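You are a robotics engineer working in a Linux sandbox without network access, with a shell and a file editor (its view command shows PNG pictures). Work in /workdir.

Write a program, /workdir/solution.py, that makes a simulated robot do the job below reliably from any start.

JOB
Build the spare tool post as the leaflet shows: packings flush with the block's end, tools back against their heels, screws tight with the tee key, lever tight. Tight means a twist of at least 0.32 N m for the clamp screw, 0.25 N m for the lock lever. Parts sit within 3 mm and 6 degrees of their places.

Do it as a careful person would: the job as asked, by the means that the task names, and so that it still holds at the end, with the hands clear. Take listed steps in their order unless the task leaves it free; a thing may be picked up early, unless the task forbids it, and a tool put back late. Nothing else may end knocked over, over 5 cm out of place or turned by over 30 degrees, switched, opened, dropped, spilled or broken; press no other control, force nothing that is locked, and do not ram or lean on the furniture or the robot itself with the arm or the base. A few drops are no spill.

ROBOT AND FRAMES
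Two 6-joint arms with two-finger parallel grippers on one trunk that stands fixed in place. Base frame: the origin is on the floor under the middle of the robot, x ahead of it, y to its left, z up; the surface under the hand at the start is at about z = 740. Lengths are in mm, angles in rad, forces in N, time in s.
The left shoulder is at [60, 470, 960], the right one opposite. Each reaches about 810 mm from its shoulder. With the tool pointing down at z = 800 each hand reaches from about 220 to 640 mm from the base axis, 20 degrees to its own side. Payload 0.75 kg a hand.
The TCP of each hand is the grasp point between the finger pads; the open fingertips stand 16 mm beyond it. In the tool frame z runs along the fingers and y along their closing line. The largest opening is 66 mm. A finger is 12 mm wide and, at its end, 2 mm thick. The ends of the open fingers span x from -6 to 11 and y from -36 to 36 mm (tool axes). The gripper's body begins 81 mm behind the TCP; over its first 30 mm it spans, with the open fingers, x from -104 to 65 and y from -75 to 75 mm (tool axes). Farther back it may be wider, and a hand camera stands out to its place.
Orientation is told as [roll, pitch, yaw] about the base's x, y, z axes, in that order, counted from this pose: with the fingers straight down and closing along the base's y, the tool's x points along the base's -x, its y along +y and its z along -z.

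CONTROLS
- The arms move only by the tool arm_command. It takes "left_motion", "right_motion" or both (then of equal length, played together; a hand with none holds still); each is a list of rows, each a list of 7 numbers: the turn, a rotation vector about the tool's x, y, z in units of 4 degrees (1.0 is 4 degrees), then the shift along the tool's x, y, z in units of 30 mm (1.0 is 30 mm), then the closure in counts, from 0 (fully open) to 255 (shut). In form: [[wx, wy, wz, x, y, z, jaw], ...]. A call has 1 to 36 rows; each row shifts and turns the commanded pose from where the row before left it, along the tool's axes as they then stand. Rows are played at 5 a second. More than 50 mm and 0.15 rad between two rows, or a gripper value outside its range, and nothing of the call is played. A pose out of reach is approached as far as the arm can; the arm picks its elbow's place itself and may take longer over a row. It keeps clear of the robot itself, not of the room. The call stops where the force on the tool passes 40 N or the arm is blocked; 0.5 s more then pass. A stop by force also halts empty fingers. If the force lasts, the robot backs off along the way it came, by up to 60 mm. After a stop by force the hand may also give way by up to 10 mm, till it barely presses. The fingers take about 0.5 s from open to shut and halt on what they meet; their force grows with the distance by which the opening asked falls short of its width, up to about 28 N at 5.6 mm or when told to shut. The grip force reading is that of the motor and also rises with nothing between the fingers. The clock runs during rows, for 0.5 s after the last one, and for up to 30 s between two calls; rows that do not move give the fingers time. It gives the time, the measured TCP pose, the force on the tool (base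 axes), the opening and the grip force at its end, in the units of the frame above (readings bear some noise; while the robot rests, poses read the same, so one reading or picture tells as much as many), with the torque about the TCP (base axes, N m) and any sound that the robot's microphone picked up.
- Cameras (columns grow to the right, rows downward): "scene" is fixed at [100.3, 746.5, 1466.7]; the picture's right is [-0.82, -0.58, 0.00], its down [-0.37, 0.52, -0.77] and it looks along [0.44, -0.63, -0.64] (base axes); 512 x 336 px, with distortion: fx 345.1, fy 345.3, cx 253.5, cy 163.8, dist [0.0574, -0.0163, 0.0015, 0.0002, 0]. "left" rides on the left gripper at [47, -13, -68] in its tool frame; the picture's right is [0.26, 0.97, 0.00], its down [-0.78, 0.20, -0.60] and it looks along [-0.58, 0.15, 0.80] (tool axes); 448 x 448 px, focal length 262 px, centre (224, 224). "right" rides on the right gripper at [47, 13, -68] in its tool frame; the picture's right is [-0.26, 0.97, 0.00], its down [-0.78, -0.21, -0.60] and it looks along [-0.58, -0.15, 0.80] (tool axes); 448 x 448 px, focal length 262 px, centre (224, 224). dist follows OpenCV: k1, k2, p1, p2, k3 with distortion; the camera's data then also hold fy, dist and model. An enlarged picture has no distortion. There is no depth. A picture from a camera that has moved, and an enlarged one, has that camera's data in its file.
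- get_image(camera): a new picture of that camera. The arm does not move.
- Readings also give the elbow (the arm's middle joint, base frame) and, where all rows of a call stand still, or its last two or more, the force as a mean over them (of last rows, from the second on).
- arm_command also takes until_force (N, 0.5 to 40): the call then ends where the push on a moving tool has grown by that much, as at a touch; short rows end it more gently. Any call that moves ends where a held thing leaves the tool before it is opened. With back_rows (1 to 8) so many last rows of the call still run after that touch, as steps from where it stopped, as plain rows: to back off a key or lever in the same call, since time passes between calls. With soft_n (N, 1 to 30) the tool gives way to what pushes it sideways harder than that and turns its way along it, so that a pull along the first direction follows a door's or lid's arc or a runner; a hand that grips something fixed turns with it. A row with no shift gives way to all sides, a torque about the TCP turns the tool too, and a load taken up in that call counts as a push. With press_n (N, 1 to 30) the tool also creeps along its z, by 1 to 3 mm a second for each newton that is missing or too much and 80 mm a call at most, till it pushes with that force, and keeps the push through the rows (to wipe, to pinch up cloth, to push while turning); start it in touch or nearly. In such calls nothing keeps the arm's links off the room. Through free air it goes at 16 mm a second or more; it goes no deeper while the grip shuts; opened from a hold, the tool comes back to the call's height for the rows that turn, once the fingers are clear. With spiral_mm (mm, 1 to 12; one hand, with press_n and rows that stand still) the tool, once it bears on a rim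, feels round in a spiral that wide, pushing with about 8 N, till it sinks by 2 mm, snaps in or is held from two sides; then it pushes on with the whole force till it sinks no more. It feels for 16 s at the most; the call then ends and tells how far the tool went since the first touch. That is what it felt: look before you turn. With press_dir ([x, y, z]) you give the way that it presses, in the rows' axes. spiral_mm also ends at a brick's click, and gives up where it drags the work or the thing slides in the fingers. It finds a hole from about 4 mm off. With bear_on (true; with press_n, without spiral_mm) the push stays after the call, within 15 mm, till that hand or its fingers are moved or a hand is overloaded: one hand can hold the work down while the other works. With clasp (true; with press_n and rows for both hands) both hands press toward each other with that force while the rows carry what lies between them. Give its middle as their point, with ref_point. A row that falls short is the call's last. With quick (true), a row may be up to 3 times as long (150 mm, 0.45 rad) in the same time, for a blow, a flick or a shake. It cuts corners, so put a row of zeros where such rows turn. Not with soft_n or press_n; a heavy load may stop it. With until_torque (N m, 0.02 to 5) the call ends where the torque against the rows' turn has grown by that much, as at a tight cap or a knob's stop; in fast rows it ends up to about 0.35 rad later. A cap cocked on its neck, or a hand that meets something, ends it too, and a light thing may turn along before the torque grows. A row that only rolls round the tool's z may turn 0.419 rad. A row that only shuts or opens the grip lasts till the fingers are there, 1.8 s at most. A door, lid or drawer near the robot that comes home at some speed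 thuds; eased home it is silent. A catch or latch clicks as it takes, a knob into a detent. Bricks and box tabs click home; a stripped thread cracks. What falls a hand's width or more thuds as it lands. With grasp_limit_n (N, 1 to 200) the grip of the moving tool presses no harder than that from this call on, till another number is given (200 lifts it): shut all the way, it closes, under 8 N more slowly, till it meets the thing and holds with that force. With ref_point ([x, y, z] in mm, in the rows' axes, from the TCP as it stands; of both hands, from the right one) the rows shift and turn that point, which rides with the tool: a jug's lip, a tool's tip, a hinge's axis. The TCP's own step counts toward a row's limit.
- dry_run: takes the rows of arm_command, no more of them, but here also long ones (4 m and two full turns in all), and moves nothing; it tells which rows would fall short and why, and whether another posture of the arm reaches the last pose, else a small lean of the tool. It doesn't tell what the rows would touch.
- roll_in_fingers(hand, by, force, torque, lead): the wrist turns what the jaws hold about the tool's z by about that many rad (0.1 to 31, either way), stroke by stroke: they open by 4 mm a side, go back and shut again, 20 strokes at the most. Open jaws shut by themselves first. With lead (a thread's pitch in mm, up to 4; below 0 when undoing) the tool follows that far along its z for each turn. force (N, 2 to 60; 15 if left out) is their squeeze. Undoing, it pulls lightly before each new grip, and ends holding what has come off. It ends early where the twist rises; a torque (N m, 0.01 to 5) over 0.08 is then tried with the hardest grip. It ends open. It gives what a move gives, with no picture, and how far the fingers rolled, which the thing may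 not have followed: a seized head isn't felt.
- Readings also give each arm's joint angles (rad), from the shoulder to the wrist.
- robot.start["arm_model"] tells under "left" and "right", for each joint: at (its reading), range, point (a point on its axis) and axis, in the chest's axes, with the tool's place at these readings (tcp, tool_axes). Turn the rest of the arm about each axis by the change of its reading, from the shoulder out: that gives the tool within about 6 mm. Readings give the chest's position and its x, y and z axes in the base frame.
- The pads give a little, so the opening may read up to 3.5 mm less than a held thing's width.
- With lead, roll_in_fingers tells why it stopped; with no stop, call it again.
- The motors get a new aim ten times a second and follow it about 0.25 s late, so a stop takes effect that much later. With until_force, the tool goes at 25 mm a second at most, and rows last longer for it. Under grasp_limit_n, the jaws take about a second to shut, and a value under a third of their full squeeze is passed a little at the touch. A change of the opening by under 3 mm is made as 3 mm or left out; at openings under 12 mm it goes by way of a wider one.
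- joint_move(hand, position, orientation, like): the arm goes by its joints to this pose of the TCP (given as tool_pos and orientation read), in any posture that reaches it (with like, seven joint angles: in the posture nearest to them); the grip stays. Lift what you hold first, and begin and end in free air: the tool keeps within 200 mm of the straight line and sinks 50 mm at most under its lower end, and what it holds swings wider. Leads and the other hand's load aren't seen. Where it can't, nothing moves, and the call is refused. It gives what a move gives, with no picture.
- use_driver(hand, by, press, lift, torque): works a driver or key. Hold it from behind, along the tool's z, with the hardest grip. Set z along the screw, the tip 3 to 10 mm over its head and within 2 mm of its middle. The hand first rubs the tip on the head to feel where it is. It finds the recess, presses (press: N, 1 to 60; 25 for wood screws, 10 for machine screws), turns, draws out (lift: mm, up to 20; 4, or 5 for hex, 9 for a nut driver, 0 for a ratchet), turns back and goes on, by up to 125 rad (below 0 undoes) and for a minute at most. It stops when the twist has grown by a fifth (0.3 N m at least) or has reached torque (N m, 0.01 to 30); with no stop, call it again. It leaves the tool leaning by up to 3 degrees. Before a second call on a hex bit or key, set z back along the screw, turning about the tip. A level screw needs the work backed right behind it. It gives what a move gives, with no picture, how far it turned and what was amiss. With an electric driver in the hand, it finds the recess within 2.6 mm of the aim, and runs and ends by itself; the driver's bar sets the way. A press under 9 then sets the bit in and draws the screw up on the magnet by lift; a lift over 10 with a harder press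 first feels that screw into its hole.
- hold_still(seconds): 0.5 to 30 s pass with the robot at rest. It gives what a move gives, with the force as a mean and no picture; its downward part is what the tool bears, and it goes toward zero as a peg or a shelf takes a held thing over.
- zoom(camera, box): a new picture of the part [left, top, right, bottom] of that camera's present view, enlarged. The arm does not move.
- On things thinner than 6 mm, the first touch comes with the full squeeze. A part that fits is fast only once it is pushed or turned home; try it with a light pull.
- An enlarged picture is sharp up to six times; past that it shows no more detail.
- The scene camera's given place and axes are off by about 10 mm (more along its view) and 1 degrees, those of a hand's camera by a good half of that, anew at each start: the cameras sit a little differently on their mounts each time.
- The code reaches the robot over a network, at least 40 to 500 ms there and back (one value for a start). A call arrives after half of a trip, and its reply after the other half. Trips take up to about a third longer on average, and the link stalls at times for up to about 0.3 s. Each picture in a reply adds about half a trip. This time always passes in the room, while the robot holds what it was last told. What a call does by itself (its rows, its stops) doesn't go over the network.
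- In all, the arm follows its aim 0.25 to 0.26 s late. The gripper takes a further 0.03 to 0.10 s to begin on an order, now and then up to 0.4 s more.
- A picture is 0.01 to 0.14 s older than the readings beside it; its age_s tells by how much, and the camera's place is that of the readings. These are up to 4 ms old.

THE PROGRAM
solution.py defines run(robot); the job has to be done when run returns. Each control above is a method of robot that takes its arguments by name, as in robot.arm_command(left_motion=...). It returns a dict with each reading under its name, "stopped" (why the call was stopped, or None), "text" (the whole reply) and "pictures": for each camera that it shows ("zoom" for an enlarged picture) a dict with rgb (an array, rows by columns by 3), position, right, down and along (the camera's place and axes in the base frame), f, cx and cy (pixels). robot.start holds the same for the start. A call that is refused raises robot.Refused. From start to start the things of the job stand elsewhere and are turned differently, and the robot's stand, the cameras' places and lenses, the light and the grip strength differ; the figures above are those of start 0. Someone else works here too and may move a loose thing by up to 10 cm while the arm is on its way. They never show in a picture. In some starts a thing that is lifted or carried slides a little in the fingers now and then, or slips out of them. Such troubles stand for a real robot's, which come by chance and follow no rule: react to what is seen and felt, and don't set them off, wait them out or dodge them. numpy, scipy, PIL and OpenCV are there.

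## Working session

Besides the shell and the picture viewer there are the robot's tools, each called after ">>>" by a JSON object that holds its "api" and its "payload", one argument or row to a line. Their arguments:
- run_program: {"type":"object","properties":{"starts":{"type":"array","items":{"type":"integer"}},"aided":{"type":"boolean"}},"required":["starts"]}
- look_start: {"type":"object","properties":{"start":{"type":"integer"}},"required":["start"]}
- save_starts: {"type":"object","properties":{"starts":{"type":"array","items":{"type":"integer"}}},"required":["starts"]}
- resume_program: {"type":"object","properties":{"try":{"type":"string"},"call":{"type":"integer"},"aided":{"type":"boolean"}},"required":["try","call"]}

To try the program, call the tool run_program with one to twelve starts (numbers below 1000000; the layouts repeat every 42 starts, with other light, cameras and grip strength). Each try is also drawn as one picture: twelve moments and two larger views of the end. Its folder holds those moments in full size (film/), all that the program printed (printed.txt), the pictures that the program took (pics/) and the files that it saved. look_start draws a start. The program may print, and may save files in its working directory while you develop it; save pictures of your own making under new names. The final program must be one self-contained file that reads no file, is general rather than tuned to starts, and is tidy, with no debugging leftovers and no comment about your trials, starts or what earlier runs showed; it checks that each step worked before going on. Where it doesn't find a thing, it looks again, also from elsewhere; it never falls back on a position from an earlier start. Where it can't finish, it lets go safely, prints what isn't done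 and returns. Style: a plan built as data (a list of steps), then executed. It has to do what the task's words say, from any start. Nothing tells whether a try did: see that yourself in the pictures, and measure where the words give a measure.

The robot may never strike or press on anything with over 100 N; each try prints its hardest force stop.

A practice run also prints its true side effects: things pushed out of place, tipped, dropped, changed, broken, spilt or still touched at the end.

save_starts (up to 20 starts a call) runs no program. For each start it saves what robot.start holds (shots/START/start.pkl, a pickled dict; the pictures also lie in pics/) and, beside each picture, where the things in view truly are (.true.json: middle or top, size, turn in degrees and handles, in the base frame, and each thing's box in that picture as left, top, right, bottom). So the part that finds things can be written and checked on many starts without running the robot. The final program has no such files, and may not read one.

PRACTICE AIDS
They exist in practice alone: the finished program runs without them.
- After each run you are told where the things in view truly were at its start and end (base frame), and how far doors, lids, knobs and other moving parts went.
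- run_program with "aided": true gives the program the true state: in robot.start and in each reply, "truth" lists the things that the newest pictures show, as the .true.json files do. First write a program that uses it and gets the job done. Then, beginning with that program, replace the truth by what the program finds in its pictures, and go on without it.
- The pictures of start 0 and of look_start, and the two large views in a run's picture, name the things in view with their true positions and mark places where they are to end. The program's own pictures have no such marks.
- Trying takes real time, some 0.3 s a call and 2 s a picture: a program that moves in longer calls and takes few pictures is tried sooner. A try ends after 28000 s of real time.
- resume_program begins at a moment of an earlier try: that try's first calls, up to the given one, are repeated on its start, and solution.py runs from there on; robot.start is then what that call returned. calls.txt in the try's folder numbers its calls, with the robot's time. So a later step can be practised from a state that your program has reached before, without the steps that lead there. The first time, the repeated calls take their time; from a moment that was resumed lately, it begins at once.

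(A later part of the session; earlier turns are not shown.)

```bash
cd /workdir && cat src/9_turn.py src/dev.py
```

```text
# ---------------------------------------------------------------- screws

PITCH, LEAD_IN, SCREW_TRAVEL = 1.25, 6.6, 14.5
AJAR = 20


def start_thread(cell, kind, number, base, hole, lead_in):
    """Stands a screw or the lever in the plain mouth of its thread, and gives it a first part of a turn."""
    mouth, angles = base.pose @ at(*hole - lead_in * Z), np.arange(1, 5) * 12 * DEG
    arm, T = fetch(cell, locate(cell, kind), lambda t: [Stance(cell, t, mouth, [at(z=16), *swept(mouth, angles[:2])], turns(36))])
    thing, turn = arm.held, pose(inv(base.pose) @ T)

    def over(height):
        return base.pose @ at(*hole + height * Z) @ turn

    def free(U):
        near = arm.leeway(U) > 0 and abs(arm.joints(U) - arm.q).max() < 1.5
        return near and room(gripper_shape(round(arm.width + SPARE)), U, cell.obstacles()) > 0.8

    cell.travel(arm, over(16) @ inv(thing.in_hand))
    for _ in range(6):
        gauge(cell, arm, thing, base)
        off = gap(over(3), thing.pose)
        say('   over', off[:3] / DEG, off[3:])
        bring(arm, over(3))
        if length(off[3:5]) > 2.5 or length(off[:3]) > 3 * DEG:
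            continue
        for height in (-2, -lead_in - 1):
            arm.glide(over(height) @ inv(thing.in_hand), step=2, free=False)
            arm.settle(over(height) @ inv(thing.in_hand), thing.in_hand[:3, 3], 0.8, 1.6, tries=2, free=False)
        gauge(cell, arm, thing, base)
        say('   in', G(thing.pose, over(0)))
        if apply(inv(over(0)), thing.pose[:3, 3])[2] < 1.8 - lead_in:
            way = [over(-lead_in - 2) @ rz(-angle) @ inv(thing.in_hand) for angle in (0, *angles)]
            arm.glide(way[0], *itertools.takewhile(free, way[1:]), free=False)
            thing.mounted, cell.fitted[kind, number] = True, thing
            let_go(arm, 20)
            gauge(cell, arm, thing, base)
            say('   started', G(thing.pose, over(0)), tr(kind, thing.middle, 40))
            return
        bring(arm, over(5))
    raise Trouble(f'the {kind} does not go onto its thread')


def plan_strokes(cell, screw, head, sinking):
    """The arm, the tool pose at the start of the best stroke of the wrist round a head, and that stroke's angle."""
    rolls, points, best = np.arange(-160, 161, 10) * DEG, cell.obstacles(screw), (0, None)
    points = points[(length(points - head) < 190) & (points[:, 2] > head[2] - 22)]
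    for tilt, arm, swing in itertools.product(np.arange(5, 46, 5) * DEG, cell.arms, np.arange(-60, 61, 20) * DEG):
        T, worth = at(*head) @ tool_axes(arm.azimuth(head) + swing, tilt) @ at(z=-12.5), 1 - tilt / 2
        if 0.1 * worth < best[0] or arm.leeway(T) < 0.05 or arm.joints(T)[2] < 0.85:
            continue
        rolled = T @ np.array([rz(roll) for roll in rolls])
        fine = (arm.leeway(rolled) > 0.05) & (abs(rolled[:, 2, 1]) < 0.58)
        for z in (-sinking, 0):
            fine[fine] = [room(gripper_shape(AJAR), at(z=z) @ U, points) > 2.8 for U in rolled[fine]]
        turned = np.unwrap(heading(rolled[:, :3, 1].T))
        for first, span in itertools.product(range(len(rolls)), range(2, 15)):
            gain = (turned[first] - turned[min(first + span, len(rolls) - 1)]) / (span + 12) * worth
            if gain > best[0] and first + span < len(rolls) and fine[first:first + span + 1].all():
                best = gain, (arm, rolled[first], rolls[span] - rolls[0])
    if best[1] is None:
        raise Trouble('no hand can turn the screw')
    return best[1]


def twirl(cell, screw, head, sinking, more):
    """Turns a head with strokes of the wrist while it sinks by so much, and on for some more mm of thread."""
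    arm, T, span = plan_strokes(cell, screw, head, sinking)
    say('   strokes', arm.side, round(180 - lean(T) / DEG), round(span / DEG), arm.joints(T))
    cell.travel(arm, T @ rz(span / 2) @ at(z=-40), AJAR)
    arm.glide(T @ rz(span / 2) @ at(z=-8), step=8)
    arm.settle(T @ rz(span / 2), 12.5 * Z, 0.7, 1.0)
    arm.roll(-span / 2)
    arm.send()
    for sunk in np.arange(0, sinking + more, 0.75 * span * PITCH / (2 * np.pi)):
        start = at(z=-min(sunk, sinking)) @ T
        arm.settle(start, 12.5 * Z, 0.9, 1.0, tries=2)
        for opening, angle in ((0, span), (AJAR, -span)):
            arm.set_jaw(opening)
            arm.queue(arm.command)
            arm.roll(angle)
        try:
            arm.send(grasp_limit_n=8)
        except Slip:
            arm.grip(AJAR)
            arm.glide(start)
    arm.glide(arm.pose @ at(z=-40), free=False)
    return arm


def run_down(cell, screw, hole):
    """Turns a screw with the fingers until it stands on the tool."""
    block, last = cell.block, False
    for _ in range(10):
        left = apply(inv(block.pose), screw.pose[:3, 3])[2] - hole[2] + SCREW_TRAVEL
        say('   ran', round(left, 2), tr('screw', screw.middle), parts())
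        if last and left < 0.45:
            return
        last = left < 2
        sinking = max(left, 0) if last else 0.58 * left
        head = apply(block.pose, hole + (27 - SCREW_TRAVEL + max(left, 0)) * Z)
        arm = twirl(cell, screw, head, sinking, 0.6 * last)
        gauge(cell, arm, screw, block, [screw.pose @ at(z=-sinking * k) for k in (0.5, 1)])
    raise Trouble('the screw does not run down')


# ---------------------------------------------------------------- the key

SOCKET = Shape().line(*3.53 * circle(6), 3.53 * X)
HEAD_TOP = (30 - SCREW_TRAVEL) * Z
SEARCH = np.concatenate([[0 * X], circle(6), 1.7 * circle(12)[1::2], 2 * circle(6), 2.8 * circle(18)])
SCREW_TWIST, PRIED, BACKLASH = 0.9, 2.0, 12 * DEG


def find_socket(cell, number):
    """Notes how the hexagon in a screw's head is turned in the block, by a look from above."""
    block, hole = cell.block, SCREW_HOLES[number]
    top = apply(block.pose, hole + HEAD_TOP)
    for arm in cell.arms:
        if arm.held:
            cell.travel(arm, cell.home(arm))
    arm = cell.nearest_arm(top)
    for swing in (0, 0.6, -0.6):
        if cell.look_from_above(arm, top, 170, swing):
            view = cell.view(arm, np.concatenate([apply(block.pose, block.shape.corners), [top]]), 1.0)
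            view.target = top
            anchor(cell, [view], cell.slide)
            if remeasure(cell, [view], block):
                anchor(cell, [view], block)
            view.blockers = view.hands + [(cell.slide.shape, cell.slide.pose)]
            starts = [view.slid(SOCKET, block.pose @ at(*hole + HEAD_TOP) @ rz(a * DEG), 12) for a in range(0, 60, 10)]
            fit = max((refine(SOCKET, T, belief((0.1, 0.1, 5), 0.5), [view], (5, 3, 2, 1.3, 1)) for T in starts),
                      key=lambda f: f.score)
            say('   socket', round(fit.score, 2), fit.points, P(inv(block.pose) @ fit.pose), ktr(top))
            if fit.score > 0.75 and fit.points >= 9:
                cell.sockets[number] = heading((inv(block.pose) @ fit.pose)[:3, 0])
                return
    raise Trouble('the socket of the screw is not seen')


def swing(arm, place, G):
    """The widest range of yaws through which an arm can turn the upright key with the grasp G."""
    T = at(*place) @ np.array(turns(72) * 2) @ G
    q = inverse(arm.side, T)
    fine = (arm.leeway(T) > 0.02) & (abs(q - np.roll(q, 1, 0)).max(1) < 0.5)
    runs = np.array(list(itertools.accumulate(fine, lambda n, f: (n + 1) * f, initial=0)))
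    return (runs.argmax() - np.array([runs.max(), 1])) * 5 * DEG


def take_key(cell, costs):
    """Takes the key and passes it on until it is held in a way that has a finite cost."""
    key, widths = locate(cell, 'key'), grasps('key')[1]
    start = Stance(cell, key, key.pose)
    arm = take(cell, start, *start.best(np.minimum(costs - costs.min(), np.where(widths < 10, 10, 20))))
    cell.key_yaw = heading(key.pose[:3, 0]) if cell.key_yaw is None else cell.key_yaw
    return regrip(cell, arm, costs)


def key_in_hand(cell, costs):
    holder = next((arm for arm in cell.arms if arm.held), None)
    return regrip(cell, holder, costs) if holder else take_key(cell, costs)


def turning_costs(cell):
    """Finite costs for the arms and the grasps on the key's bar that turn it farthest over all the screws."""
    (G, widths, _), heads = grasps('key'), apply(cell.slide.pose, np.add(SCREW_HOLES, HEAD_TOP + 3 * Z))
    costs = np.full((2, len(G)), np.inf)
    for (a, arm), g in itertools.product(enumerate(cell.arms), np.flatnonzero(widths > 10)):
        span = min(np.ptp(swing(arm, head, G[g])) for head in heads)
        costs[a, g] = 20 / np.clip(span, 0.1, 2.0)
    say('   spans', 20 / costs.min(1) / DEG)
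    return np.where(costs < costs.min() + 1, costs, np.inf)


def sink(arm, aim, spacing):
    """Lowers the key's tip into a hole at aim(), trying all round till it sinks."""
    for offset in spacing * SEARCH:
        T = at(*offset) @ aim()
        bring(arm, at(z=2.5) @ T, sideways=0.4)
        h = gap(arm.pose @ arm.held.in_hand, T)[3:]
        wiggle = [at(z=-7) @ T @ rz(turn * DEG) @ inv(arm.held.in_hand) for turn in (0, 6, -6, 0)]
        for way in (wiggle[:1], wiggle[1:]):
            arm.glide(*way, step=1.5, free=False)
            say('   peck', offset, h, G(arm.pose @ arm.held.in_hand, T))
            if (arm.pose @ arm.held.in_hand)[2, 3] < T[2, 3] - 2.8:
                return T
        draw_out(arm, T @ rz(-6 * DEG), 12 * DEG)
    raise Trouble('the key does not go in')


def draw_out(arm, T, easing):
    """Lifts the key out of a socket at T, turning it back so that it comes free."""
    for low, high in ((0, easing), (easing + 6 * DEG, 0), (-6 * DEG, easing)):
        way = [at(z=z) @ T @ rz(turn) for z, turn in ((-3, low), (3, (low + high) / 2), (10, high), (10, easing / 2))]
        arm.glide(*[U @ inv(arm.held.in_hand) for U in way], step=3, turn=0.05, free=False)
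        arm.check_hold()
        if (arm.pose @ arm.held.in_hand)[2, 3] > T[2, 3] + 5:
            return
        say('   stuck', G(arm.pose @ arm.held.in_hand, T))
    raise Trouble('the key sticks in the socket')


def wrench(arm, T, span):
    """Turns the key on from T in small steps; tells whether its twist has grown so that it pries the fingers."""
    slack, angle, effort = arm.opening, 0.0, 0.0
    while angle < span and effort < 1:
        angle = min(span, angle + (2 if effort > 0.45 else 6) * DEG)
        arm.glide(T @ rz(-angle) @ inv(arm.held.in_hand), free=False)
        effort = max((arm.opening - slack) / PRIED, arm.reply[arm.side + '_ft_torque'][2] / SCREW_TWIST)
        say('      wrench', round(angle / DEG), *FT(arm), arm.opening)
    return effort >= 1


def tighten(cell, number):
    """Turns a screw with the key, which is set in anew after each stroke, until the twist is there."""
    if number not in cell.sockets:
        find_socket(cell, number)
    arm = key_in_hand(cell, turning_costs(cell))
    key, block, hole, yaw = arm.held, cell.block, SCREW_HOLES[number], cell.sockets.pop(number)

    def aim():
        gauge(cell, arm, key, block)
        say('   ', G(key.pose, block.pose @ place), ktr(key.pose[:3, 3]))
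        return block.pose @ place

    for _ in range(10):
        low, high = swing(arm, apply(block.pose, hole + HEAD_TOP), inv(key.in_hand)) - heading(block.pose[:3, 0])
        high = min(high, (low + high) / 2 + 55 * DEG)
        yaw = high - (high - yaw) % (60 * DEG)
        place = at(*hole + HEAD_TOP) @ rz(yaw)
        cell.travel(arm, at(z=10) @ block.pose @ place @ inv(key.in_hand))
        T = sink(arm, aim, 1.2)
        cell.make_room(arm, [arm.joints(T @ rz(-a) @ inv(key.in_hand)) for a in np.linspace(0, yaw - low, 8)])
        tight = wrench(arm, at(z=-7) @ T, yaw - low)
        eased = T @ rz(heading((inv(T) @ arm.pose @ key.in_hand)[:3, 0]) + 8 * DEG * tight)
        draw_out(arm, eased, BACKLASH)
        if tight:
            return
        yaw = heading((inv(block.pose) @ eased)[:3, 0]) + BACKLASH
    raise Trouble('the screw does not get tight')


def stow_key(cell):
    """Stands the key in its block, turned as it was."""
    stand = locate(cell, 'key block')
    key = next((arm.held for arm in cell.arms if arm.held), None) or locate(cell, 'key')
    away = at(*80 * unit((shoulder('right') - stand.middle) * [1, 1, 0]) + 45 * Z)

    def home():
        return at(*apply(stand.pose, 6 * Z)) @ rz(cell.key_yaw)

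    arm = key_in_hand(cell, Stance(cell, key, home(), [at(z=15), at(z=40), away], turns(1)).verified())
    cell.travel(arm, away @ home() @ inv(arm.held.in_hand))
    view = cell.view(arm)
    find_in_hand(arm, [cell.aimed(view, arm.held)])
    guess = cell.aimed(view, stand).slid(stand.shape, stand.pose, 20, level=True)
    if not remeasure(cell, [view], stand, [guess]):
        raise Trouble('the block of the key is not where it was')
    say('   stand', P(stand.pose), P(guess), P(arm.held.pose), ktr())
    cell.travel(arm, at(z=36) @ home() @ inv(arm.held.in_hand))
    T = sink(arm, lambda: at(z=28) @ home(), 1.7)
    arm.glide(at(z=-28) @ T @ inv(arm.held.in_hand), step=4, free=False)
    say('   down', G(arm.pose @ arm.held.in_hand, home()))
    let_go(arm)


def square_block(cell):
    """Turns the block, which the key has swung against its pin, back to the middle of its play."""
    block = cell.block
    examine(cell, cell.fitted['tool', 0], block)
    for tries_left in reversed(range(4)):
        before, yaw = block.pose, heading((inv(cell.slide.pose) @ block.pose)[:3, 0])
        say('   yaw', yaw / DEG, parts())
        if abs(yaw) < (2 if tries_left else 5) * DEG:
            return
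        arm = shift(cell, block, *swept(block.pose, [1.2 * yaw]))
        block.pose = before
        cell.move(block, before @ rz(-yaw))
        gauge(cell, arm, block, cell.slide, [before])
    raise Trouble('the block does not stand square')


# ---------------------------------------------------------------- the lever

LEVER_PITCH, LEVER_LEAD_IN, LEVER_SEAT = 1.5, 4.0, 83.6
LEVER_PRIED, LEVER_LAG = 3.0, 16.0


def crank(cell, lever, count):
    """Pushes the handle round with the shut fingers, for so many turns or until it resists."""
    here = inv(cell.slide.pose) @ lever.pose
    first, height = heading(here[:3, 0]) + 55 * DEG, here[2, 3]

    def pin(axes, angle):
        sunk = max(LEVER_SEAT, height - LEVER_PITCH * angle / (2 * np.pi))
        return at(*apply(cell.slide.pose @ rz(first - angle), (48, 0, sunk + 34.5))) @ axes @ at(-2, 0, 2)

    azimuths = {arm: arm.azimuth(cell.slide.pose[:3, 3]) for arm in cell.arms}
    options = [(arm, tool_axes(azimuths[arm], tilt * DEG), tilt) for arm in cell.arms for tilt in range(5, 60, 5)]
    cost, arm, axes = min(((strain(arm, [pin(axes, a) for a in np.arange(12) * 30 * DEG]) + tilt / 12, arm, axes)
                           for arm, axes, tilt in options), key=lambda option: option[0])
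    if cost == np.inf:
        raise Trouble('no hand can push the lever round')
    cell.travel(arm, pin(axes, 0) @ at(z=-45), 0)
    angles = np.arange(0, 2 * np.pi * count + 55 * DEG, 20 * DEG)
    cell.make_room(arm, [arm.joints(pin(axes, a)) for a in angles[:18]])
    arm.glide(pin(axes, 0), step=8)
    quick = 1 + max(0, int(18 * (height - LEVER_SEAT - 1.0) / LEVER_PITCH))
    for way in [angles[:quick], *angles[quick:, None]]:
        arm.follow([arm.joints(pin(axes, a)) for a in way], free=False)
        lag = gap(pin(axes, way[-1]), arm.pose)[3:]
        say('      crank', round(way[-1] / DEG), lag)
        if length(lag) > 14:
            break
    arm.glide(arm.pose @ at(z=-50), free=False)
    sunk = max(LEVER_SEAT, height - LEVER_PITCH * way[-1] / (2 * np.pi))
    lever.pose = cell.slide.pose @ at(z=sunk) @ rz(first - way[-1])
    gauge(cell, arm, lever, cell.slide, [lever.pose @ turn for turn in turns(18)] + [lever.pose @ at(z=height - sunk)])
    say('   cranked', P(inv(cell.slide.pose) @ lever.pose), tr('lever', lever.middle, 60))


def run_lever_down(cell, lever):
    for _ in range(5):
        left = apply(inv(cell.slide.pose), lever.pose[:3, 3])[2] - LEVER_SEAT
        if left < 0.7:
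            return
        crank(cell, lever, (left + 0.4) / LEVER_PITCH)
    raise Trouble('the lever does not run down')


def pull_lever(cell, lever):
    """Takes the handle and pulls it round; tells whether it has resisted so that it pries the fingers or holds the arm."""
    by_handle = np.where(grasps('lever')[1] < 10, 0, np.inf)
    stances = {span: Stance(cell, lever, lever.pose, swept(lever.pose, np.linspace(0, span * DEG, 5)))
               for span in (96, 72, 48, 24)}
    span = min(stances, key=lambda span: (stances[span].costs + by_handle).min() + 400 / span)
    a, g = stances[span].best(by_handle)
    arm, angle, effort = cell.arms[a], 0, 0.0
    close_on(cell, arm, lever, lever.pose, g)
    T, slack = lever.pose, arm.opening
    cell.make_room(arm, [arm.joints(motion @ arm.pose) for motion in stances[span].way])
    while angle < span and effort < 1:
        angle += 4 if effort > 0.3 else 8
        goal = T @ rz(-angle * DEG) @ inv(lever.in_hand)
        arm.glide(goal, free=False)
        effort = max((arm.opening - slack) / LEVER_PRIED, length(gap(goal, arm.pose)[3:5]) / LEVER_LAG)
        say('      pull', angle, round(effort, 2), G(goal, arm.pose), *FT(arm), arm.opening)
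    let_go(arm)
    lever.pose = T @ rz(-angle * DEG)
    gauge(cell, arm, lever, cell.slide, [lever.pose @ rz(back * DEG) for back in range(10, angle + 10, 10)])
    say('   pulled', P(inv(cell.slide.pose) @ lever.pose), tr('lever', lever.middle, 60))
    return effort >= 1

import pickle,time,sys,os,traceback
np.set_printoptions(precision=2,suppress=True,linewidth=200)
class Dev: pass
D=Dev();D.views=[];D.tag='';D.calls=0;D.truth={};D.moves=[];D.t0=time.time();D.clock=0
class Spy:
    Refused=None
    def __init__(s,r): s.r=r;s.start=r.start;s.Refused=r.Refused
    def __getattr__(s,n):
        f=getattr(s.r,n)
        def g(**k):
            D.calls+=1;r=f(**k);D.last=r;D.clock=r.get('clock',D.clock)
            if r.get('stopped'): say('   !!',n,r['stopped'])
            if 'sound' in r.get('text','').lower() or 'heard' in r.get('text','').lower(): say('   SOUND',[l for l in r['text'].split('\n') if 'sound' in l.lower() or 'heard' in l.lower()])
            return r
        return g
_view=Arm.view
def _v(self,*a,**k):
    v=_view(self,*a,**k);v.log=dict(png=cv2.imencode('.png',v.rgb)[1],f=v.f,c=v.centre+.5,camera=v.camera.copy(),tag=D.tag,call=D.calls,side=self.side,q=self.q.copy(),pose=self.pose,opening=self.opening,truth=D.last.get('truth'),fits=[],lens=self.lens.copy());D.views.append(v.log);return v
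Arm.view=_v
_refine=refine
def kind_of(sh): return next((k for k,v in SHAPES.items() if v is sh),None)
def refine(shape,start,prior,views,*a,**k):
    f=_refine(shape,start,prior,views,*a,**k)
    for v in views:
        if hasattr(v,'log'): v.log['fits'].append((kind_of(shape),f.pose,f.score,f.points,start,v.camera.copy()))
    return f
def P(T): return f"[{T[0,3]:.1f} {T[1,3]:.1f} {T[2,3]:.1f} | "+' '.join(f'{a:.1f}' for a in Rotation.from_matrix(T[:3,:3]).as_euler('xyz',degrees=True))+']'
def G(A,B): g=gap(A,B);return f"(rot {g[:3]/DEG} mm {g[3:]})"
D.out=None
def say(*a):
    if D.out is None: D.out=open('log.txt','w')
    print(f'{D.calls:4d} {D.clock:5.0f}s',*a,file=D.out,flush=True)
def dump():
    pickle.dump(D.views,open('log.pkl','wb'));pickle.dump(D.moves,open('moves.pkl','wb'));say('real',round(time.time()-D.t0),'cpu',round(time.process_time()))
def state_of(c):
    T=c.things;ix=lambda t:None if t is None else T.index(t)
    return dict(things=[dict(t.__dict__) for t in T],arms=[{**{k:v for k,v in a.__dict__.items() if k not in('robot','reply','held','twin')},'held':ix(a.held)} for a in c.arms],extra={k:v for k,v in c.__dict__.items() if k not in('robot','arms','slide','things','sightings','watch','fitted')},fitted={k:ix(v) for k,v in c.fitted.items()})
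def keep(c,name):
    pickle.dump(dict(state_of(c),call=D.calls),open(f'state_{name}.pkl','wb'));say('== kept',name)
def restore(robot,s):
    c=Cell.__new__(Cell);c.robot=robot;c.things=[Thing(**t) for t in s['things']];c.slide=c.things[0];c.sightings=[];c.arms=[];c.__dict__.update(s['extra']);c.fitted={k:c.things[v] for k,v in s.get("fitted",{}).items()};c.__dict__.setdefault("sockets",{})
    for a in s['arms']:
        A=Arm.__new__(Arm);A.jolted=False;A.way_out=None;A.__dict__.update(a);A.robot=robot;A.rows=[];A.held=None if a['held'] is None else c.things[a['held']];c.arms.append(A)
    c.arms[0].twin,c.arms[1].twin=c.arms[::-1]
    D.calls=s['call'];return c
def run(robot):
    robot=Spy(robot)
    try: experiment(robot)
    except Exception: say(traceback.format_exc())
    dump()

_follow=Arm.follow
def _f(self,path,*a,**k):
    q0=self.q.copy();lead=self.lead.copy();band=self.band.copy()
    try: _follow(self,path,*a,**k)
    finally: D.moves.append(dict(side=self.side,tag=D.tag,call=D.calls,q0=q0,path=np.array(path),q=self.q.copy(),lead=lead,band=band,cmd=inverse(self.side,self.command),W=np.r_[self.reply[self.side+'_ft_torque'],self.reply[self.side+'_contact_force']]))
Arm.follow=_f

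def traced(name,info=None):
    f=globals()[name]
    def g(*a,**k):
        old=D.tag;D.tag=name
        try: r=f(*a,**k)
        finally: D.tag=old
        if info: say(' ',name,info(r,*a))
        return r
    globals()[name]=g
traced('take',lambda a,c,s,i,g:f"{s.thing.kind} {a.side} skew {s.skew/DEG:.0f} moved {G(s.thing.pose,s.choice(i,g))} opening {a.opening} of {a.width} tilt {180-lean(a.pose)/DEG:.0f} score {D.views[-1]['fits'][-1][2]:.2f}")
traced('set_down',lambda r,c,a,T:P(T));traced('gauge',lambda r,c,a,t,*b:[[(f[0],round(f[2],2),f[3]) for f in v['fits']] for v in D.views[-2:]])
_insp=Cell.inspect
def _i(s,t):
    old=D.tag;D.tag='inspect';p=t.pose;r=_insp(s,t);D.tag=old;say('  inspect',t.kind,r,P(t.pose),G(t.pose,p));return r
Cell.inspect=_i
def resume(robot,run,name):
    s=pickle.load(open(f'/workdir/runs/{run}/state_{name}.pkl','rb'))
    old='fitted' in s['things'][0]
    if old: s['things'][0]['mounted']=s['things'][0].pop('fitted')
    c=restore(robot,s)
    if old:
        c.things+=[Thing(k,T) for k,T in pickle.load(open(f'/workdir/tmp/found{run.split("start")[1]}.pkl','rb'))]
        c.table=c.slide.pose[:3,3]+np.array([(x,y,-53.6) for x in range(-200,300,12) for y in range(-590,550,12)])
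    for a in c.arms: a.reply=robot.start
    return c
def shots(c,arm,pt,r,tag):
    D.tag=tag
    return [c.view(a,pt+r*np.r_[np.eye(3),-np.eye(3)],1.0) for a in (arm,arm.twin)]
def tr(name,near,r=14):
    T=[t for v in D.views[-2:] for t in (v['truth'] or []) if name in t['name'] and length(np.subtract(t['centre'][:2],near[:2]))<r and t['centre'][2]>795]
    return (T[-1]['centre'],T[-1]['yaw'],T[-1]['tilt']) if T else None
def FT(a): return a.reply[a.side+'_contact_force'],a.reply[a.side+'_ft_torque']
def ktr(near=None):
    T=[t for t in D.views[-1]['truth'] or [] if 'tee key' in t['name'] or ('clamp' in t['name'] and t['centre'][2]>800 and (near is None or length(np.subtract(t['centre'][:2],near[:2]))<8)) or 'slotted' in t['name']]
    return ' '.join(f"{t['name'][-5:]}{[int(v) for v in t['centre']]}y{t['yaw']:.0f}t{t['tilt']}" for t in T)
def parts():
    T=D.views[-1]['truth'] or [];b=[t for t in T if 'tool block' in t['name']]
    if not b: return None
    b=b[0];B=at(*b['centre'])@rz((wrap((b['yaw']-90)*DEG,np.pi)));row=[]
    for n in ('packing','lathe tool'):
        for t in sorted([t for t in T if n in t['name'] and 'rest' not in t['name'] and length(np.subtract(t['centre'],b['centre']))<45],key=lambda t:-t['centre'][1]):
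            row.append(apply(inv(B),t['centre'])[:2].round(1).tolist())
    return b['yaw'],b['tilt'],row
```

```bash
cd /workdir && cat src/2_vision.py src/4_find.py; cat tmp/rm.py; cat exp/full.py; cat R; cat tmp/ed.py tmp/g.py
```

```text
# ---------------------------------------------------------------- models and how they are fitted to pictures

class Shape:
    """A union of convex solids, with the edges that a camera sees on them."""

    def __init__(self):
        self.solids, self.lines, self.rims, self.rods, self.sampled = [], [], [], [], {}

    def hull(self, corners, paint='steel'):
        self.solids.append((ConvexHull(corners), paint))
        return self

    def line(self, *corners):
        self.lines += [np.array(pair, float) for pair in zip(corners, corners[1:])]
        return self

    def rim(self, centre, radius, normal=Z):
        self.rims.append((along(normal, centre), radius))
        return self

    def box(self, low, high, paint='steel', edges='xyz'):
        corners = np.array(list(itertools.product(*zip(low, high))), float)
        for a, b in itertools.combinations(corners, 2):
            if (a != b).sum() == 1 and 'xyz'[(a != b).argmax()] in edges:
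                self.line(a, b)
        return self.hull(corners, paint)

    def prism(self, plan, bottom, top):
        low, high = (np.array([(x, y, z) for x, y in plan]) for z in (bottom, top))
        for corners in ([*low, low[0]], [*high, high[0]], *zip(low, high)):
            self.line(*corners)
        return self.hull(np.concatenate([low, high]))

    def rounded_box(self, low, high, radius, paint):
        inner = Shape().box(np.add(low, radius), np.subtract(high, radius))
        self.rods += [(along(b - a, a), length(b - a), radius) for a, b in inner.lines]
        bulges = radius * unit(np.array(list(itertools.product((-1, -0.4, 0, 0.4, 1), repeat=3))))
        return self.hull((inner.corners[:, None] + bulges).reshape(-1, 3), paint)

    def rod(self, start, end, radius, paint='steel', rims=(0, 1)):
        T, height = along(np.subtract(end, start), start), length(np.subtract(end, start))
        self.rods.append((T, height, radius))
        self.rims += [(T @ at(z=k * height), radius) for k in rims]
        return self.hull(np.concatenate([apply(T @ at(z=z), radius * circle(16)) for z in (0, height)]), paint)

    def planes(self):
        faces = [np.unique(hull.equations.round(6), axis=0) for hull, _ in self.solids]
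        return np.concatenate(faces), np.cumsum([0] + [len(f) for f in faces[:-1]])

    def corners(self):
        return np.concatenate([hull.points[hull.vertices] for hull, _ in self.solids])

    def middle(self):
        return (self.corners.min(0) + self.corners.max(0)) / 2

    def radius(self):
        return length(self.corners - self.middle).max()

    def skin(self):
        """Points all over the surface, and the paint of each."""
        points, paints = [], []
        for hull, paint in self.solids:
            found, step = [], np.clip(np.cbrt(hull.volume) / 10, 1.5, 5 if self.radius < 200 else 10)
            for triangle in hull.points[hull.simplices]:
                n = int(2 * length(triangle - triangle[[1, 2, 0]]).max() / step) + 1
                i, j = np.triu_indices(n + 1)
                found.append(np.stack([i, j - i, n - j], 1) @ triangle / n)
            found = np.concatenate(found)
            points.append(found[np.unique(np.floor(found / step + 0.01), axis=0, return_index=True)[1]])
            paints += [paint] * len(points[-1])
        return np.concatenate(points), np.array(paints)

    def distance(self, points):
        """How far each point is outside the shape (less than the true distance near corners)."""
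        planes, firsts = self.planes
        return np.maximum.reduceat(points @ planes[:, :3].T + planes[:, 3], firsts, 1).min(1)

    def hides(self, eye, points, inset=0.25):
        planes, firsts = self.planes
        near = points @ planes[:, :3].T + planes[:, 3] + inset
        fall = near - (planes[:, :3] @ eye + planes[:, 3] + inset)
        cut = near / np.where(abs(fall) < 1e-9, 1e-9, fall)
        enter = np.maximum.reduceat(np.where(fall > -1e-9, cut, 0), firsts, 1)
        leave = np.minimum.reduceat(np.where(fall > -1e-9, 1, cut), firsts, 1)
        return (np.maximum(enter, 0) < np.minimum(leave, 1)).any(1)

    def edges(self, eye, step):
        """Points on the edges that the shape itself leaves in sight, and the edges' directions."""
        step = 1.4 ** round(np.log(step) / np.log(1.4))
        if step not in self.sampled:
            pieces = [sample_line(a, b, step) for a, b in self.lines]
            for T, radius in self.rims:
                ring = circle(max(8, int(2 * np.pi * radius / step)))
                pieces.append((apply(T, radius * ring), np.cross(Z, ring) @ T[:3, :3].T))
            self.sampled[step] = [tuple(np.concatenate(part) for part in zip(*pieces))]
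        pieces = list(self.sampled[step])
        for T, height, radius in self.rods:
            e = apply(inv(T), eye)
            for side in (-1, 1):
                foot = T @ rz(heading(e) + side * np.arccos(min(1, radius / length(e[:2]))))
                pieces.append(sample_line(*apply(foot, [[radius, 0, 0], [radius, 0, height]]), step))
        points, directions = (np.concatenate(part) for part in zip(*pieces))
        seen = ~self.hides(eye, points) if self.solids else np.ones(len(points), bool)
        return points[seen], directions[seen]


def circle(n):
    a = np.arange(n) * 2 * np.pi / n
    return np.stack([np.cos(a), np.sin(a), 0 * a], 1)


def sample_line(a, b, step):
    n = max(1, int(length(b - a) / step))
    return a + np.outer((np.arange(n) + 0.5) / n, b - a), np.tile(unit(b - a), (n, 1))


TINTS = {'table': [(0.3, 0.1), (0.45, 0.16)], 'steel': [(0.06, 0.04), (0.14, 0.16)],
         'brass': [(0.23, 0.6), (0.08, 0.4)], 'wood': [(0.28, 0.4)], 'bronze': [(0.52, 0.42), (0.65, 0.6)],
         'green': [(-0.45, 0.4)], 'red': [(0.8, 0.12)]}
PAINTS = [*TINTS, 'dark']
LIKENESS = np.array([[0.45 * (seen == wanted) + 0.55 * (seen not in ('table', 'dark') and (seen, wanted) != ('wood', 'dark'))
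                      for wanted in PAINTS] for seen in PAINTS], np.float32)


def edge_strength(across, lengthwise):
    g = np.maximum(across - 1.5 * lengthwise, 0) ** 2
    return g / (g + 0.025 ** 2)


class View:
    """A picture with the pose of its camera, and the (shape, pose) pairs that may block its sight."""

    def __init__(self, picture, camera, blockers=()):
        self.rgb, self.f, self.camera, self.blockers = picture['rgb'], picture['f'], camera, list(blockers)
        self.centre = np.array([picture['cx'], picture['cy']]) - 0.5
        smooth = cv2.GaussianBlur(self.rgb.astype(np.float32), (0, 0), 1.0)
        level = cv2.GaussianBlur(smooth.mean(2), (0, 0), 5)[..., None] + 14
        self.gx, self.gy = (cv2.Sobel(smooth, cv2.CV_32F, *d, scale=1 / 8) / level for d in ((1, 0), (0, 1)))

    def pixels(self, points):
        P = apply(inv(self.camera), points)
        return self.centre + self.f * P[..., :2] / np.maximum(P[..., 2:], 1)

    def ground(self, pixels, height):
        """Where the rays through these pixels meet a level plane."""
        flat = (np.asarray(pixels, float) - self.centre) / self.f
        rays = flat @ self.camera[:3, :2].T + self.camera[:3, 2]
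        return self.camera[:3, 3] + rays * (height - self.camera[2, 3]) / np.minimum(rays[..., 2:], -0.05)

    def sees(self, points):
        u, eye = self.pixels(points), self.camera[:3, 3]
        seen = ((u > 2) & (u < len(self.rgb) - 3)).all(1) & ((points - eye) @ self.camera[:3, 2] > 15)
        for shape, T in self.blockers:
            rays, middle = points[seen] - eye, apply(T, shape.middle) - eye
            if (length(np.cross(unit(rays), middle)) < shape.radius).any():
                seen[seen] = ~shape.hides(apply(inv(T), eye), apply(inv(T), points[seen]))
        return seen

    def outline(self, shape, T, spacing=7):
        """The points of a shape's edges in sight, their pixels and the edges' normals there."""
        eye = apply(inv(T), self.camera[:3, 3])
        points, directions = shape.edges(eye, max(0.5, spacing * length(eye) / self.f))
        points = apply(T, points)
        seen = self.sees(points)
        points, directions = points[seen], directions[seen] @ T[:3, :3].T
        u = self.pixels(points)
        return points, u, unit(self.pixels(points + 0.01 * directions) - u)[:, ::-1] * [1, -1]

    def crossings(self, u, normals, reach):
        """The picture's edges met along each normal: how far away they are and how clear."""
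        steps, tangents = np.arange(-reach, reach + 1), normals[:, ::-1] * [1, -1]
        gx = gy = 0
        for aside in (-1.5, 0, 1.5):
            where = ((u + aside * tangents)[:, None] + steps[:, None] * normals[:, None]).astype(np.float32)
            gx, gy = (s + cv2.remap(g, where, None, cv2.INTER_LINEAR) / 3 for s, g in ((gx, self.gx), (gy, self.gy)))
        across, lengthwise = (length(gx * d[:, None, :1] + gy * d[:, None, 1:]) for d in (normals, tangents))
        a, b, c = across[:, :-2], across[:, 1:-1], across[:, 2:]
        offsets = steps[1:-1] + np.clip((a - c) / np.minimum(2 * (a - 2 * b + c), -1e-9), -0.5, 0.5)
        return offsets, np.where((b >= a) & (b > c), edge_strength(b, lengthwise[:, 1:-1]), 0)

    def edge_map(self, direction, low, high):
        """How near each pixel of a box is to an edge with a normal, given in eighths of a half turn."""
        (a, b), (c, d), (x, y, _) = np.maximum(low, 0), high, circle(16)[direction]
        gx, gy = self.gx[b:d, a:c], self.gy[b:d, a:c]
        g = np.float32(edge_strength(length(gx * x + gy * y), length(gy * x - gx * y)))
        g = cv2.GaussianBlur(cv2.dilate(g, np.ones((3, 3))), (0, 0), 1.5)
        return np.pad(g, ((b - low[1], d - b - g.shape[0]), (a - low[0], c - a - g.shape[1])))

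    def paints(self):
        """How much each pixel looks like each paint, by the logarithms of red / green and green / blue."""
        logs = np.log(cv2.GaussianBlur(self.rgb.astype(np.float32), (0, 0), 1.0) + 18)
        u, v, level = logs[..., 0] - logs[..., 1], logs[..., 1] - logs[..., 2], logs[..., 0]
        misfit = np.array([np.min([(u - a) ** 2 + (v - b) ** 2 for a, b in tints], 0) for tints in TINTS.values()])
        like = np.exp((misfit.min(0) - misfit) / 0.01)
        like /= like.sum(0)
        glare = like[1] * (self.rgb[..., 1] > 225) / 2
        like[1:3] += [-glare, glare]
        usual = np.average(level, weights=like[0] + 1e-6)
        return np.dstack([*like, like[1] * np.clip(0.5 + 3 * (usual - level), 0, 1)]).astype(np.float16)

    def paints_on(self, grid, size):
        """The paints seen on a level grid, weighted by how steeply each is looked at."""
        K = np.array([[self.f, 0, self.centre[0]], [0, self.f, self.centre[1]], [0, 0, 1]])
        rays = np.dstack([*np.indices(self.clear.shape)[::-1], self.clear * 0 + 1]) @ np.linalg.inv(K).T
        weights = np.float32(self.clear * np.maximum(-unit(rays) @ self.camera[2, :3], 0) ** 4)
        return cv2.warpPerspective(self.paints * weights[..., None], K @ inv(self.camera)[:3] @ grid, size,
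                                   flags=cv2.WARP_INVERSE_MAP | cv2.INTER_NEAREST)

    def silhouette(self, *placed):
        """For each pixel, the number of the paint that the (shape, pose) pairs put there, else 0."""
        mask = np.zeros(self.rgb.shape[:2], np.uint8)
        for shape, T in placed:
            for hull, paint in shape.solids:
                corners = apply(T, hull.points)
                if ((corners - self.camera[:3, 3]) @ self.camera[:3, 2]).max() > 15:
                    outline = cv2.convexHull(np.int32(8 * self.pixels(corners)))
                    cv2.fillConvexPoly(mask, outline, PAINTS.index(paint), shift=3)
        return mask

    def clear(self):
        """The pixels that no blocker covers."""
        return cv2.erode(np.uint8(self.silhouette(*self.blockers) == 0), np.ones((5, 5)), borderValue=0)

    def scale(self, point):
        """Pixels to the mm at a point."""
        return self.f / length(point - self.camera[:3, 3])

    def overlap(self, shape, T):
        """How well a shape covers its paints, and leaves none of them uncovered close by."""
        mask = self.silhouette((shape, T))
        near = cv2.dilate(mask, np.ones((int(16 * self.scale(apply(T, shape.middle))) | 1,) * 2))
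        where = (near > 0) & (self.clear > 0)
        likes, inside = self.paints[where] @ LIKENESS, mask[where] > 0
        like = likes[np.arange(len(likes)), np.where(inside, mask[where], near[where])]
        return like[inside].sum() / (inside.sum() + like[~inside].sum() + 1)

    def best_shift(self, shape, T, reach):
        """The shift in pixels that lays a shape's edges best on the picture's, and how well."""
        points, u, normals = self.outline(shape, T, 8)
        total, reach, directions = 0, int(min(reach, 60)), np.round(heading(normals.T) * 8 / np.pi).astype(int) % 8
        for direction in set(directions):
            pixels = u[directions == direction].round().astype(int)
            near = self.edge_map(direction, pixels.min(0) - reach - 4, pixels.max(0) + reach + 5)
            for a, b in pixels - pixels.min(0) + 4:
                total = total + near[b:b + 2 * reach + 1:2, a:a + 2 * reach + 1:2]
        if len(u) == 0:
            return np.zeros(2), 0.0
        return np.array(np.unravel_index(total.argmax(), total.shape))[::-1] * 2 - reach, total.max() / (len(u) + 5)

    def slid(self, shape, T, reach, level=False):
        """A pose moved across the picture, or on its level, to where its edges fit best."""
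        middle = apply(T, shape.middle if shape.solids else np.zeros(3))
        shift, _ = self.best_shift(shape, T, reach)
        if level and unit(middle - self.camera[:3, 3])[2] < -0.35:
            return at(*self.ground(self.pixels(middle) + shift, middle[2]) - middle) @ T
        return at(*self.camera[:3, :2] @ shift * apply(inv(self.camera), middle)[2] / self.f) @ T


@dataclass
class Fit:
    pose: np.ndarray
    information: np.ndarray
    score: float
    points: int


def refine(shape, start, prior, views, widths=(8, 5, 3, 2, 1.3, 1), pivot=None):
    """Fits a shape's edges to the views.  The prior tells how well start is known, about the pivot."""
    to_pivot = np.eye(4) if pivot is None else at(*apply(inv(start), pivot))
    first = T = start @ to_pivot
    for width in widths:
        rows, offsets, strengths = [], [], []
        for view in views:
            points, u, normals = view.outline(shape, T @ inv(to_pivot))
            if len(points) < 3:
                continue
            P = apply(inv(view.camera), points)
            pull = view.f / P[:, 2:] * np.c_[normals, -(normals * P[:, :2]).sum(1) / P[:, 2]] @ view.camera[:3, :3].T
            rows.append(np.c_[np.cross(points - T[:3, 3], pull), pull])
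            for store, found in zip((offsets, strengths), view.crossings(u, normals, int(3 * width + 2))):
                store.append(found)
        if sum(map(len, rows)) < 8:
            return Fit(start, np.zeros((6, 6)), 0.0, 0)
        J, offsets, strengths = (np.concatenate(part) for part in (rows, offsets, strengths))
        step, so_far = np.zeros(6), gap(T, first)
        for _ in range(4):
            votes = strengths * np.exp(-0.5 * ((offsets - (J @ step)[:, None]) / width) ** 2)
            total = votes.sum(1)
            weights = total / (total + 0.25) / (2 * width) ** 2
            information = J.T @ (J * weights[:, None])
            wanted = (votes * offsets).sum(1) / (total + 1e-9)
            step = np.linalg.solve(information + prior, J.T @ (weights * wanted) - prior @ so_far)
        T = nudge(T, step)
    score = (strengths * np.exp(-0.5 * ((offsets - (J @ step)[:, None]) / 1.5) ** 2)).max(1).mean()
    return Fit(T @ inv(to_pivot), information, score, len(J))



# ---------------------------------------------------------------- finding loose things

LAYERS = np.array([3, 9, 15, 22, 30, 42, 100])
CELL = 2.0


class Chart:
    """The paints that some views show on level grids over a part of the table."""

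    def __init__(self, views, low, high, fallen=()):
        self.views, self.low, self.fallen, self.struck = views, np.asarray(low, float), fallen, []
        axes = [np.arange(a, b, CELL) for a, b in zip(low, high)]
        self.places = np.stack(np.meshgrid(*axes, [TABLE], indexing='ij'), -1)[:, :, 0]
        self.paints, self.looks = np.zeros((2, len(LAYERS), *self.places.shape[:2], len(PAINTS)), np.float16)
        for k, height in enumerate(LAYERS):
            grid = np.array([[0, CELL, low[0]], [CELL, 0, low[1]], [0, 0, TABLE + height], [0, 0, 1]])
            sums = sum(view.paints_on(grid, self.places.shape[1::-1]) for view in views)
            self.paints[k] = paints = sums / (sums[..., :len(TINTS)].sum(2, keepdims=True) + 1e-6)
            self.looks[k] = paints @ LIKENESS
        bare = cv2.erode(np.uint8(self.paints[0, ..., 0] > 0.8), np.ones((7, 7)))
        patches = [c for c in cv2.findContours(bare, cv2.RETR_EXTERNAL, cv2.CHAIN_APPROX_SIMPLE)[0] if cv2.contourArea(c) > 150]
        self.table = cv2.fillConvexPoly(bare * 0, cv2.convexHull(np.concatenate(patches)), 1) if patches else bare + 1
        self.open = {kind: self.table.copy() for kind in LIES}

    def strike(self, kind, T, real=True):
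        """Takes a thing that is accounted for out of the search.  What is not real is struck for its kind alone."""
        if real:
            self.struck.append((kind, T))
        for hull, paint in SHAPES[kind].solids:
            outline = cv2.convexHull(np.int32((apply(T, hull.points)[:, 1::-1] - self.low[::-1]) / CELL + 0.5))
            for other in LIES:
                if other == kind or real and main_paint(other) in ({paint} if paint == 'wood' else {paint, 'steel', 'dark'}):
                    cv2.polylines(cv2.fillConvexPoly(self.open[other], outline, 0), [outline], True, 0, 4)

    def is_taken(self, kind, T):
        """Tells whether a thing at T would be much in the place of parts that are accounted for."""
        skin = apply(T, SHAPES[kind].skin[0][::3])
        inside = [SHAPES[other].distance(apply(inv(U), skin)) < 2.5 + 3 * (other == kind)
                  for other, U in self.struck if other == kind or other in PINCHES]
        return np.any(inside, 0).mean() > 0.35

    def cells(self, points):
        index = np.round((points[..., :2] - self.low) / CELL).astype(int)
        return tuple(np.clip(index[..., k], 0, self.places.shape[k] - 1) for k in (0, 1))

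    def guesses(self, kind, lie, count):
        """The poses at which a kind of thing, lying so, matches the paints best; each with its score."""
        points, layers, paints, weights = stencil(kind, lie)
        size, paint = int(SHAPES[kind].radius / CELL) | 1, np.bincount(paints).argmax()
        likely = cv2.blur(np.float32(self.paints[np.bincount(layers).argmax(), ..., paint]), (size, size)) > 0.12
        stride = 1 + size // 12
        seeds = self.places[::stride, ::stride][(likely & (self.open[kind] > 0))[::stride, ::stride]]
        turns = 1 if is_round(kind) and lean(LIES[kind][lie]) < 0.1 else max(30, size // 4 * 2)
        yaws = np.arange(turns) * 2 * np.pi / turns
        scores = np.zeros((turns, len(seeds)))
        for k, first in itertools.product(range(turns), range(0, len(seeds), 1000)):
            cells = self.cells(seeds[first:first + 1000, None] + apply(rz(yaws[k]), points))
            scores[k, first:first + 1000] = self.looks[(layers, *cells, paints)] @ weights
        found = []
        while len(found) < count and scores.max(initial=0) > 0.15:
            turn, seed = np.unravel_index(scores.argmax(), scores.shape)
            found.append((scores[turn, seed] - 0.06 * (lie > 0), at(*seeds[seed]) @ rz(yaws[turn]) @ LIES[kind][lie]))
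            scores[np.ix_(abs(wrap(yaws - yaws[turn])) < 20 * DEG, length(seeds - seeds[seed]) < 0.7 * size * CELL)] = 0
        return found

    def candidates(self, kind, hints=()):
        """Poses of a kind of thing, each with its scores for the paint and for the edges and outline."""
        shape, found = SHAPES[kind], []
        lies = [k for k in range(len(LIES[kind])) if kind in self.fallen or k not in ONLY_AFTER_A_FALL.get(kind, ())]
        guesses = [guess for lie in lies for guess in self.guesses(kind, lie, 12 if kind == 'ring' else 5)]
        for score, T in sorted(guesses, key=lambda g: -g[0])[:12 + 2 * len(lies)] + [(0.5, T) for T in hints]:
            middle = apply(T, shape.middle)
            views = sorted(self.views, key=lambda v: -v.sees(apply(T, shape.corners)).mean() * v.scale(middle))[:2]
            T, looks = fit_lying(kind, T, views)
            if not self.is_taken(kind, T):
                found.append((score, looks, T))
        return found

    def pick_out(self, kind):
        """The clearest thing of a kind that is not yet accounted for: how clear it is, and its pose."""
        return max([(score + looks, T) for score, looks, T in self.candidates(kind)], key=lambda c: c[0], default=(0, None))

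    def confirm(self, kind, last):
        """How well the close views show a thing that was last seen at a pose, and its exact pose."""
        middle, hints = SHAPES[kind].middle, [last]
        for _ in range(1 + 2 * (kind == 'packing')):
            _, looks, T = max(self.candidates(kind, hints), key=lambda c: c[1], default=(0, 0, last))
            hints = [T @ about(middle * X, turn @ rx(roll)) for turn in turns(2) for roll in (0, 0.4, -0.4)]
        return looks, {'ring': turned_to_hole, 'tool': rolled_to_nose}.get(kind, lambda T, _: T)(T, self.views)


def rolled_to_nose(T, views):
    """A tool's pose, with its square shank rolled to where the views show its nose."""
    poses = [T @ about(6 * Z, rx(k * QUARTER)) for k in range(4)]
    return max(poses, key=lambda U: sum(refine(NOSE, U, belief(0.1, 0.5), [v], (3, 2, 1.3)).score for v in views))


def turned_to_hole(T, views):
    """A ring's pose, turned to where the views show its pin hole."""
    fits = [refine(PIN_HOLE, T @ turn, belief(0.1, 1.0), views, (3, 2, 1.3)) for turn in turns(36)]
    hole = apply(inv(T) @ max(fits, key=lambda f: f.score).pose, PIN)
    return T @ rz(heading(-hole))


def is_round(kind):
    return kind in ('sleeve', 'collar', 'washer', 'screw')


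@functools.lru_cache(None)
def main_paint(kind):
    return PAINTS[np.bincount(stencil(kind, 0)[2]).argmax()]


@functools.lru_cache(None)
def stencil(kind, lie):
    """Points on top of a lying thing, which count for it, and points just round it, which count against it."""
    points, paints = SHAPES[kind].skin
    points = apply(LIES[kind][lie], points)
    layers = abs(points[:, 2:] - LAYERS).argmin(1)
    order = [k for k in np.argsort(-points[:, 2]) if abs(points[k, 2] - LAYERS[layers[k]]) < 7]
    top = np.array(order)[np.unique(np.round(points[order, :2] / 4), axis=0, return_index=True)[1]]
    tree, rng = KDTree(points[top, :2]), np.random.default_rng(0)
    around = points[rng.choice(top, 4000), :2] + rng.uniform(-1, 1, (4000, 2)) * max(8, SHAPES[kind].radius / 8)
    distance, nearest = tree.query(around)
    inside, outside = rng.permutation(top)[:60], np.flatnonzero(distance > 4)[:60]
    like = np.concatenate([inside, top[nearest[outside]]])
    return (np.c_[np.concatenate([points[inside, :2], around[outside]]), 0 * like], layers[like],
            np.array([PAINTS.index(p) for p in paints[like]]),
            np.concatenate([np.full(len(inside), 1 / len(inside)), np.full(len(outside), -1 / len(outside))]))


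def fit_lying(kind, T, views):
    """Fits a thing that lies about at T, and scores the fit.  Only a packing may lean on something."""
    shape = SHAPES[kind]
    scale = views[0].scale(apply(T, shape.middle))
    slid = views[0].slid(shape, T, max(4, max(5, shape.radius / 10) * scale), level=True)
    T = max(slid, T, key=lambda U: views[0].overlap(shape, U))
    prior = belief((8, 8, 8), (4, 4, 5)) if kind == 'packing' else belief((1, 1, 8), (4, 4, 1.5))
    T = refine(shape, T, prior, views, (6, 5, 4, 3, 2), apply(T, shape.middle)).pose
    fits = [(refine(shape, T, belief(0.7, 1.2), [view], (3, 2, 1.3), apply(T, shape.middle)), view) for view in views]
    scores = [fit.score + view.overlap(shape, fit.pose) for fit, view in fits if fit.points]
    sunk = max(0, TABLE - 2.5 - apply(T, shape.corners)[:, 2].min())
    return T, np.mean(scores or [0]) - 0.06 * sunk
exec(open('/workdir/tmp/g.py').read())
import collections
NM={'tool':'lathe','packing':'heeled'}
for run in sys.argv[1:]:
    L=load(run);fs=sorted(glob.glob(f'runs/{run}/state_*.pkl'));slide=pickle.load(open(fs[0],'rb'))['things'][0]['pose'];block=None;out=collections.defaultdict(list)
    for a,b in zip(L,L[1:]):
        if not(a['tag']==b['tag']=='gauge' and a['side']=='left' and b['side']=='right'): continue
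        for f in a['fits']:
            if f[0]=='block' and f[2]>.4: block=f[1]
        for kind in NM:
            fl=[f for f in a['fits'] if f[0]==kind]
            if not fl or block is None: continue
            f=max(fl,key=lambda f:f[2]);T=f[1]
            if length((inv(block)@T)[:3,3]*[0,1,0])>25 or min(a['opening'],b['opening'])<13 and max(length(x['pose'][:3,3]-T[:3,3])<60 for x in(a,b)): continue
            views=[]
            for l,o in((a,b),(b,a)):
                v=mk(l,[g for g in l['fits'] if g[0]==kind][-1][5]);v.blockers+=[(gripper_shape(round(o['opening'])),o['pose']),(SHAPES['slide'],slide),(SHAPES['block'],block)]
                if kind=='tool': v.blockers+=[(SHAPES['packing'],block@p) for p in PACKING_PLACES]
                else: v.blockers+=[(SHAPES['tool'],block@p@ON_PACKING) for p in PACKING_PLACES if any('lathe' in t['name'] and t['centre'][2]>815 and length(t['centre']-(block@p)[:3,3])<30 for t in l['truth'] or [])]
                views.append(v)
            sh=SHAPES[kind];fit=refine(sh,T,belief((.7,.7,3),(2,2,1.5)),views,(10,7,5,3,2,1.3,1),apply(T,sh.middle))
            m=apply(fit.pose,sh.middle);ts=[t for t in (a['truth'] or [])+(b['truth'] or []) if NM[kind] in t['name'] and abs(t['centre'][2]-m[2])<7 and length(t['centre']-m)<16]
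            pts,paints=sh.skin;want='green' if kind=='tool' else 'brass';pts=pts[paints==want];like=[]
            for v in views:
                ok=~sh.hides(apply(inv(fit.pose),v.camera[:3,3]),pts);w=apply(fit.pose,pts[ok]);w=w[v.sees(w)];u=v.pixels(w).astype(int);like+=list(v.paints[u[:,1],u[:,0],PAINTS.index(want)])
            out[kind,bool(ts)].append(f"{fit.score:.2f}/{np.mean(like or [-1]):.2f}")
    for k,v in out.items(): print(run,k,' '.join(sorted(v)[:14] if k[1] else sorted(v)[-14:]),flush=True)
def experiment(robot):
    execute(Cell(robot), PLAN)
#!/bin/bash
# R run state 'first step'
cd /workdir; echo "RUN,STATE,FROM='$1','$2','$3'" > exp/cfg.py; ./build.sh exp/cfg.py exp/r.py; python tmp/undef.py solution.py; python -c "
import pickle;print('call',pickle.load(open('/workdir/runs/$1/state_$2.pkl','rb'))['call'])"
def sub(f,a,b,n=1):
    f='/workdir/src/'+f;s=open(f).read(); assert s.count(a)>=1,(f,a); open(f,'w').write(s.replace(a,b) if n==0 else s.replace(a,b,n))
def cut(f,a,b,new):
    f='/workdir/src/'+f;s=open(f).read(); i=s.index(a); j=s.index(b,i) if b else len(s); open(f,'w').write(s[:i]+new+s[j:])
import sys,glob;sys.path.insert(0,'/workdir/tmp')
exec(''.join(open(f).read() for f in sorted(glob.glob('/workdir/src/[0-9]_*.py'))))
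import pickle
from mont import mont
np.set_printoptions(precision=2,suppress=True,linewidth=200)
def P(T): return f"[{T[0,3]:.1f} {T[1,3]:.1f} {T[2,3]:.1f} | "+' '.join(f'{a:.1f}' for a in Rotation.from_matrix(T[:3,:3]).as_euler('xyz',degrees=True))+']'
def load(run): return pickle.load(open(glob.glob(f'/workdir/runs/{run}/log.pkl')[0],'rb'))
def mk(l,cam=None):
    v=View(dict(rgb=cv2.imdecode(l['png'],1),f=l['f'],cx=l['c'][0],cy=l['c'][1]),l['camera'] if cam is None else cam,[(finger_shape(round(l['opening'])),l['pose'])]);v.log=l;return v
def draw(view,items,scale=1.5,gamma=.7,flip=True):
    im=cv2.resize((255*(view.rgb/255)**gamma).astype(np.uint8),None,fx=scale,fy=scale,interpolation=cv2.INTER_CUBIC)
    for k,(sh,T) in enumerate(items):
        for u in view.outline(sh,T,5)[1]: cv2.circle(im,tuple(np.round(((u+.5)*scale-.5)*8).astype(int)),7,[(0,255,255),(255,255,0),(255,0,255),(0,255,0)][k%4],-1,cv2.LINE_AA,3)
    return np.ascontiguousarray(im[::-1,::-1]) if flip else im
_d=open('/workdir/src/dev.py').read()
exec('def restore'+_d.split('def restore')[1].split('def run')[0].replace("D.calls=s['call'];",""))
def state(run,name): return restore(None,pickle.load(open(glob.glob(f'/workdir/runs/{run}*/state_{name}.pkl')[0],'rb')))
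```

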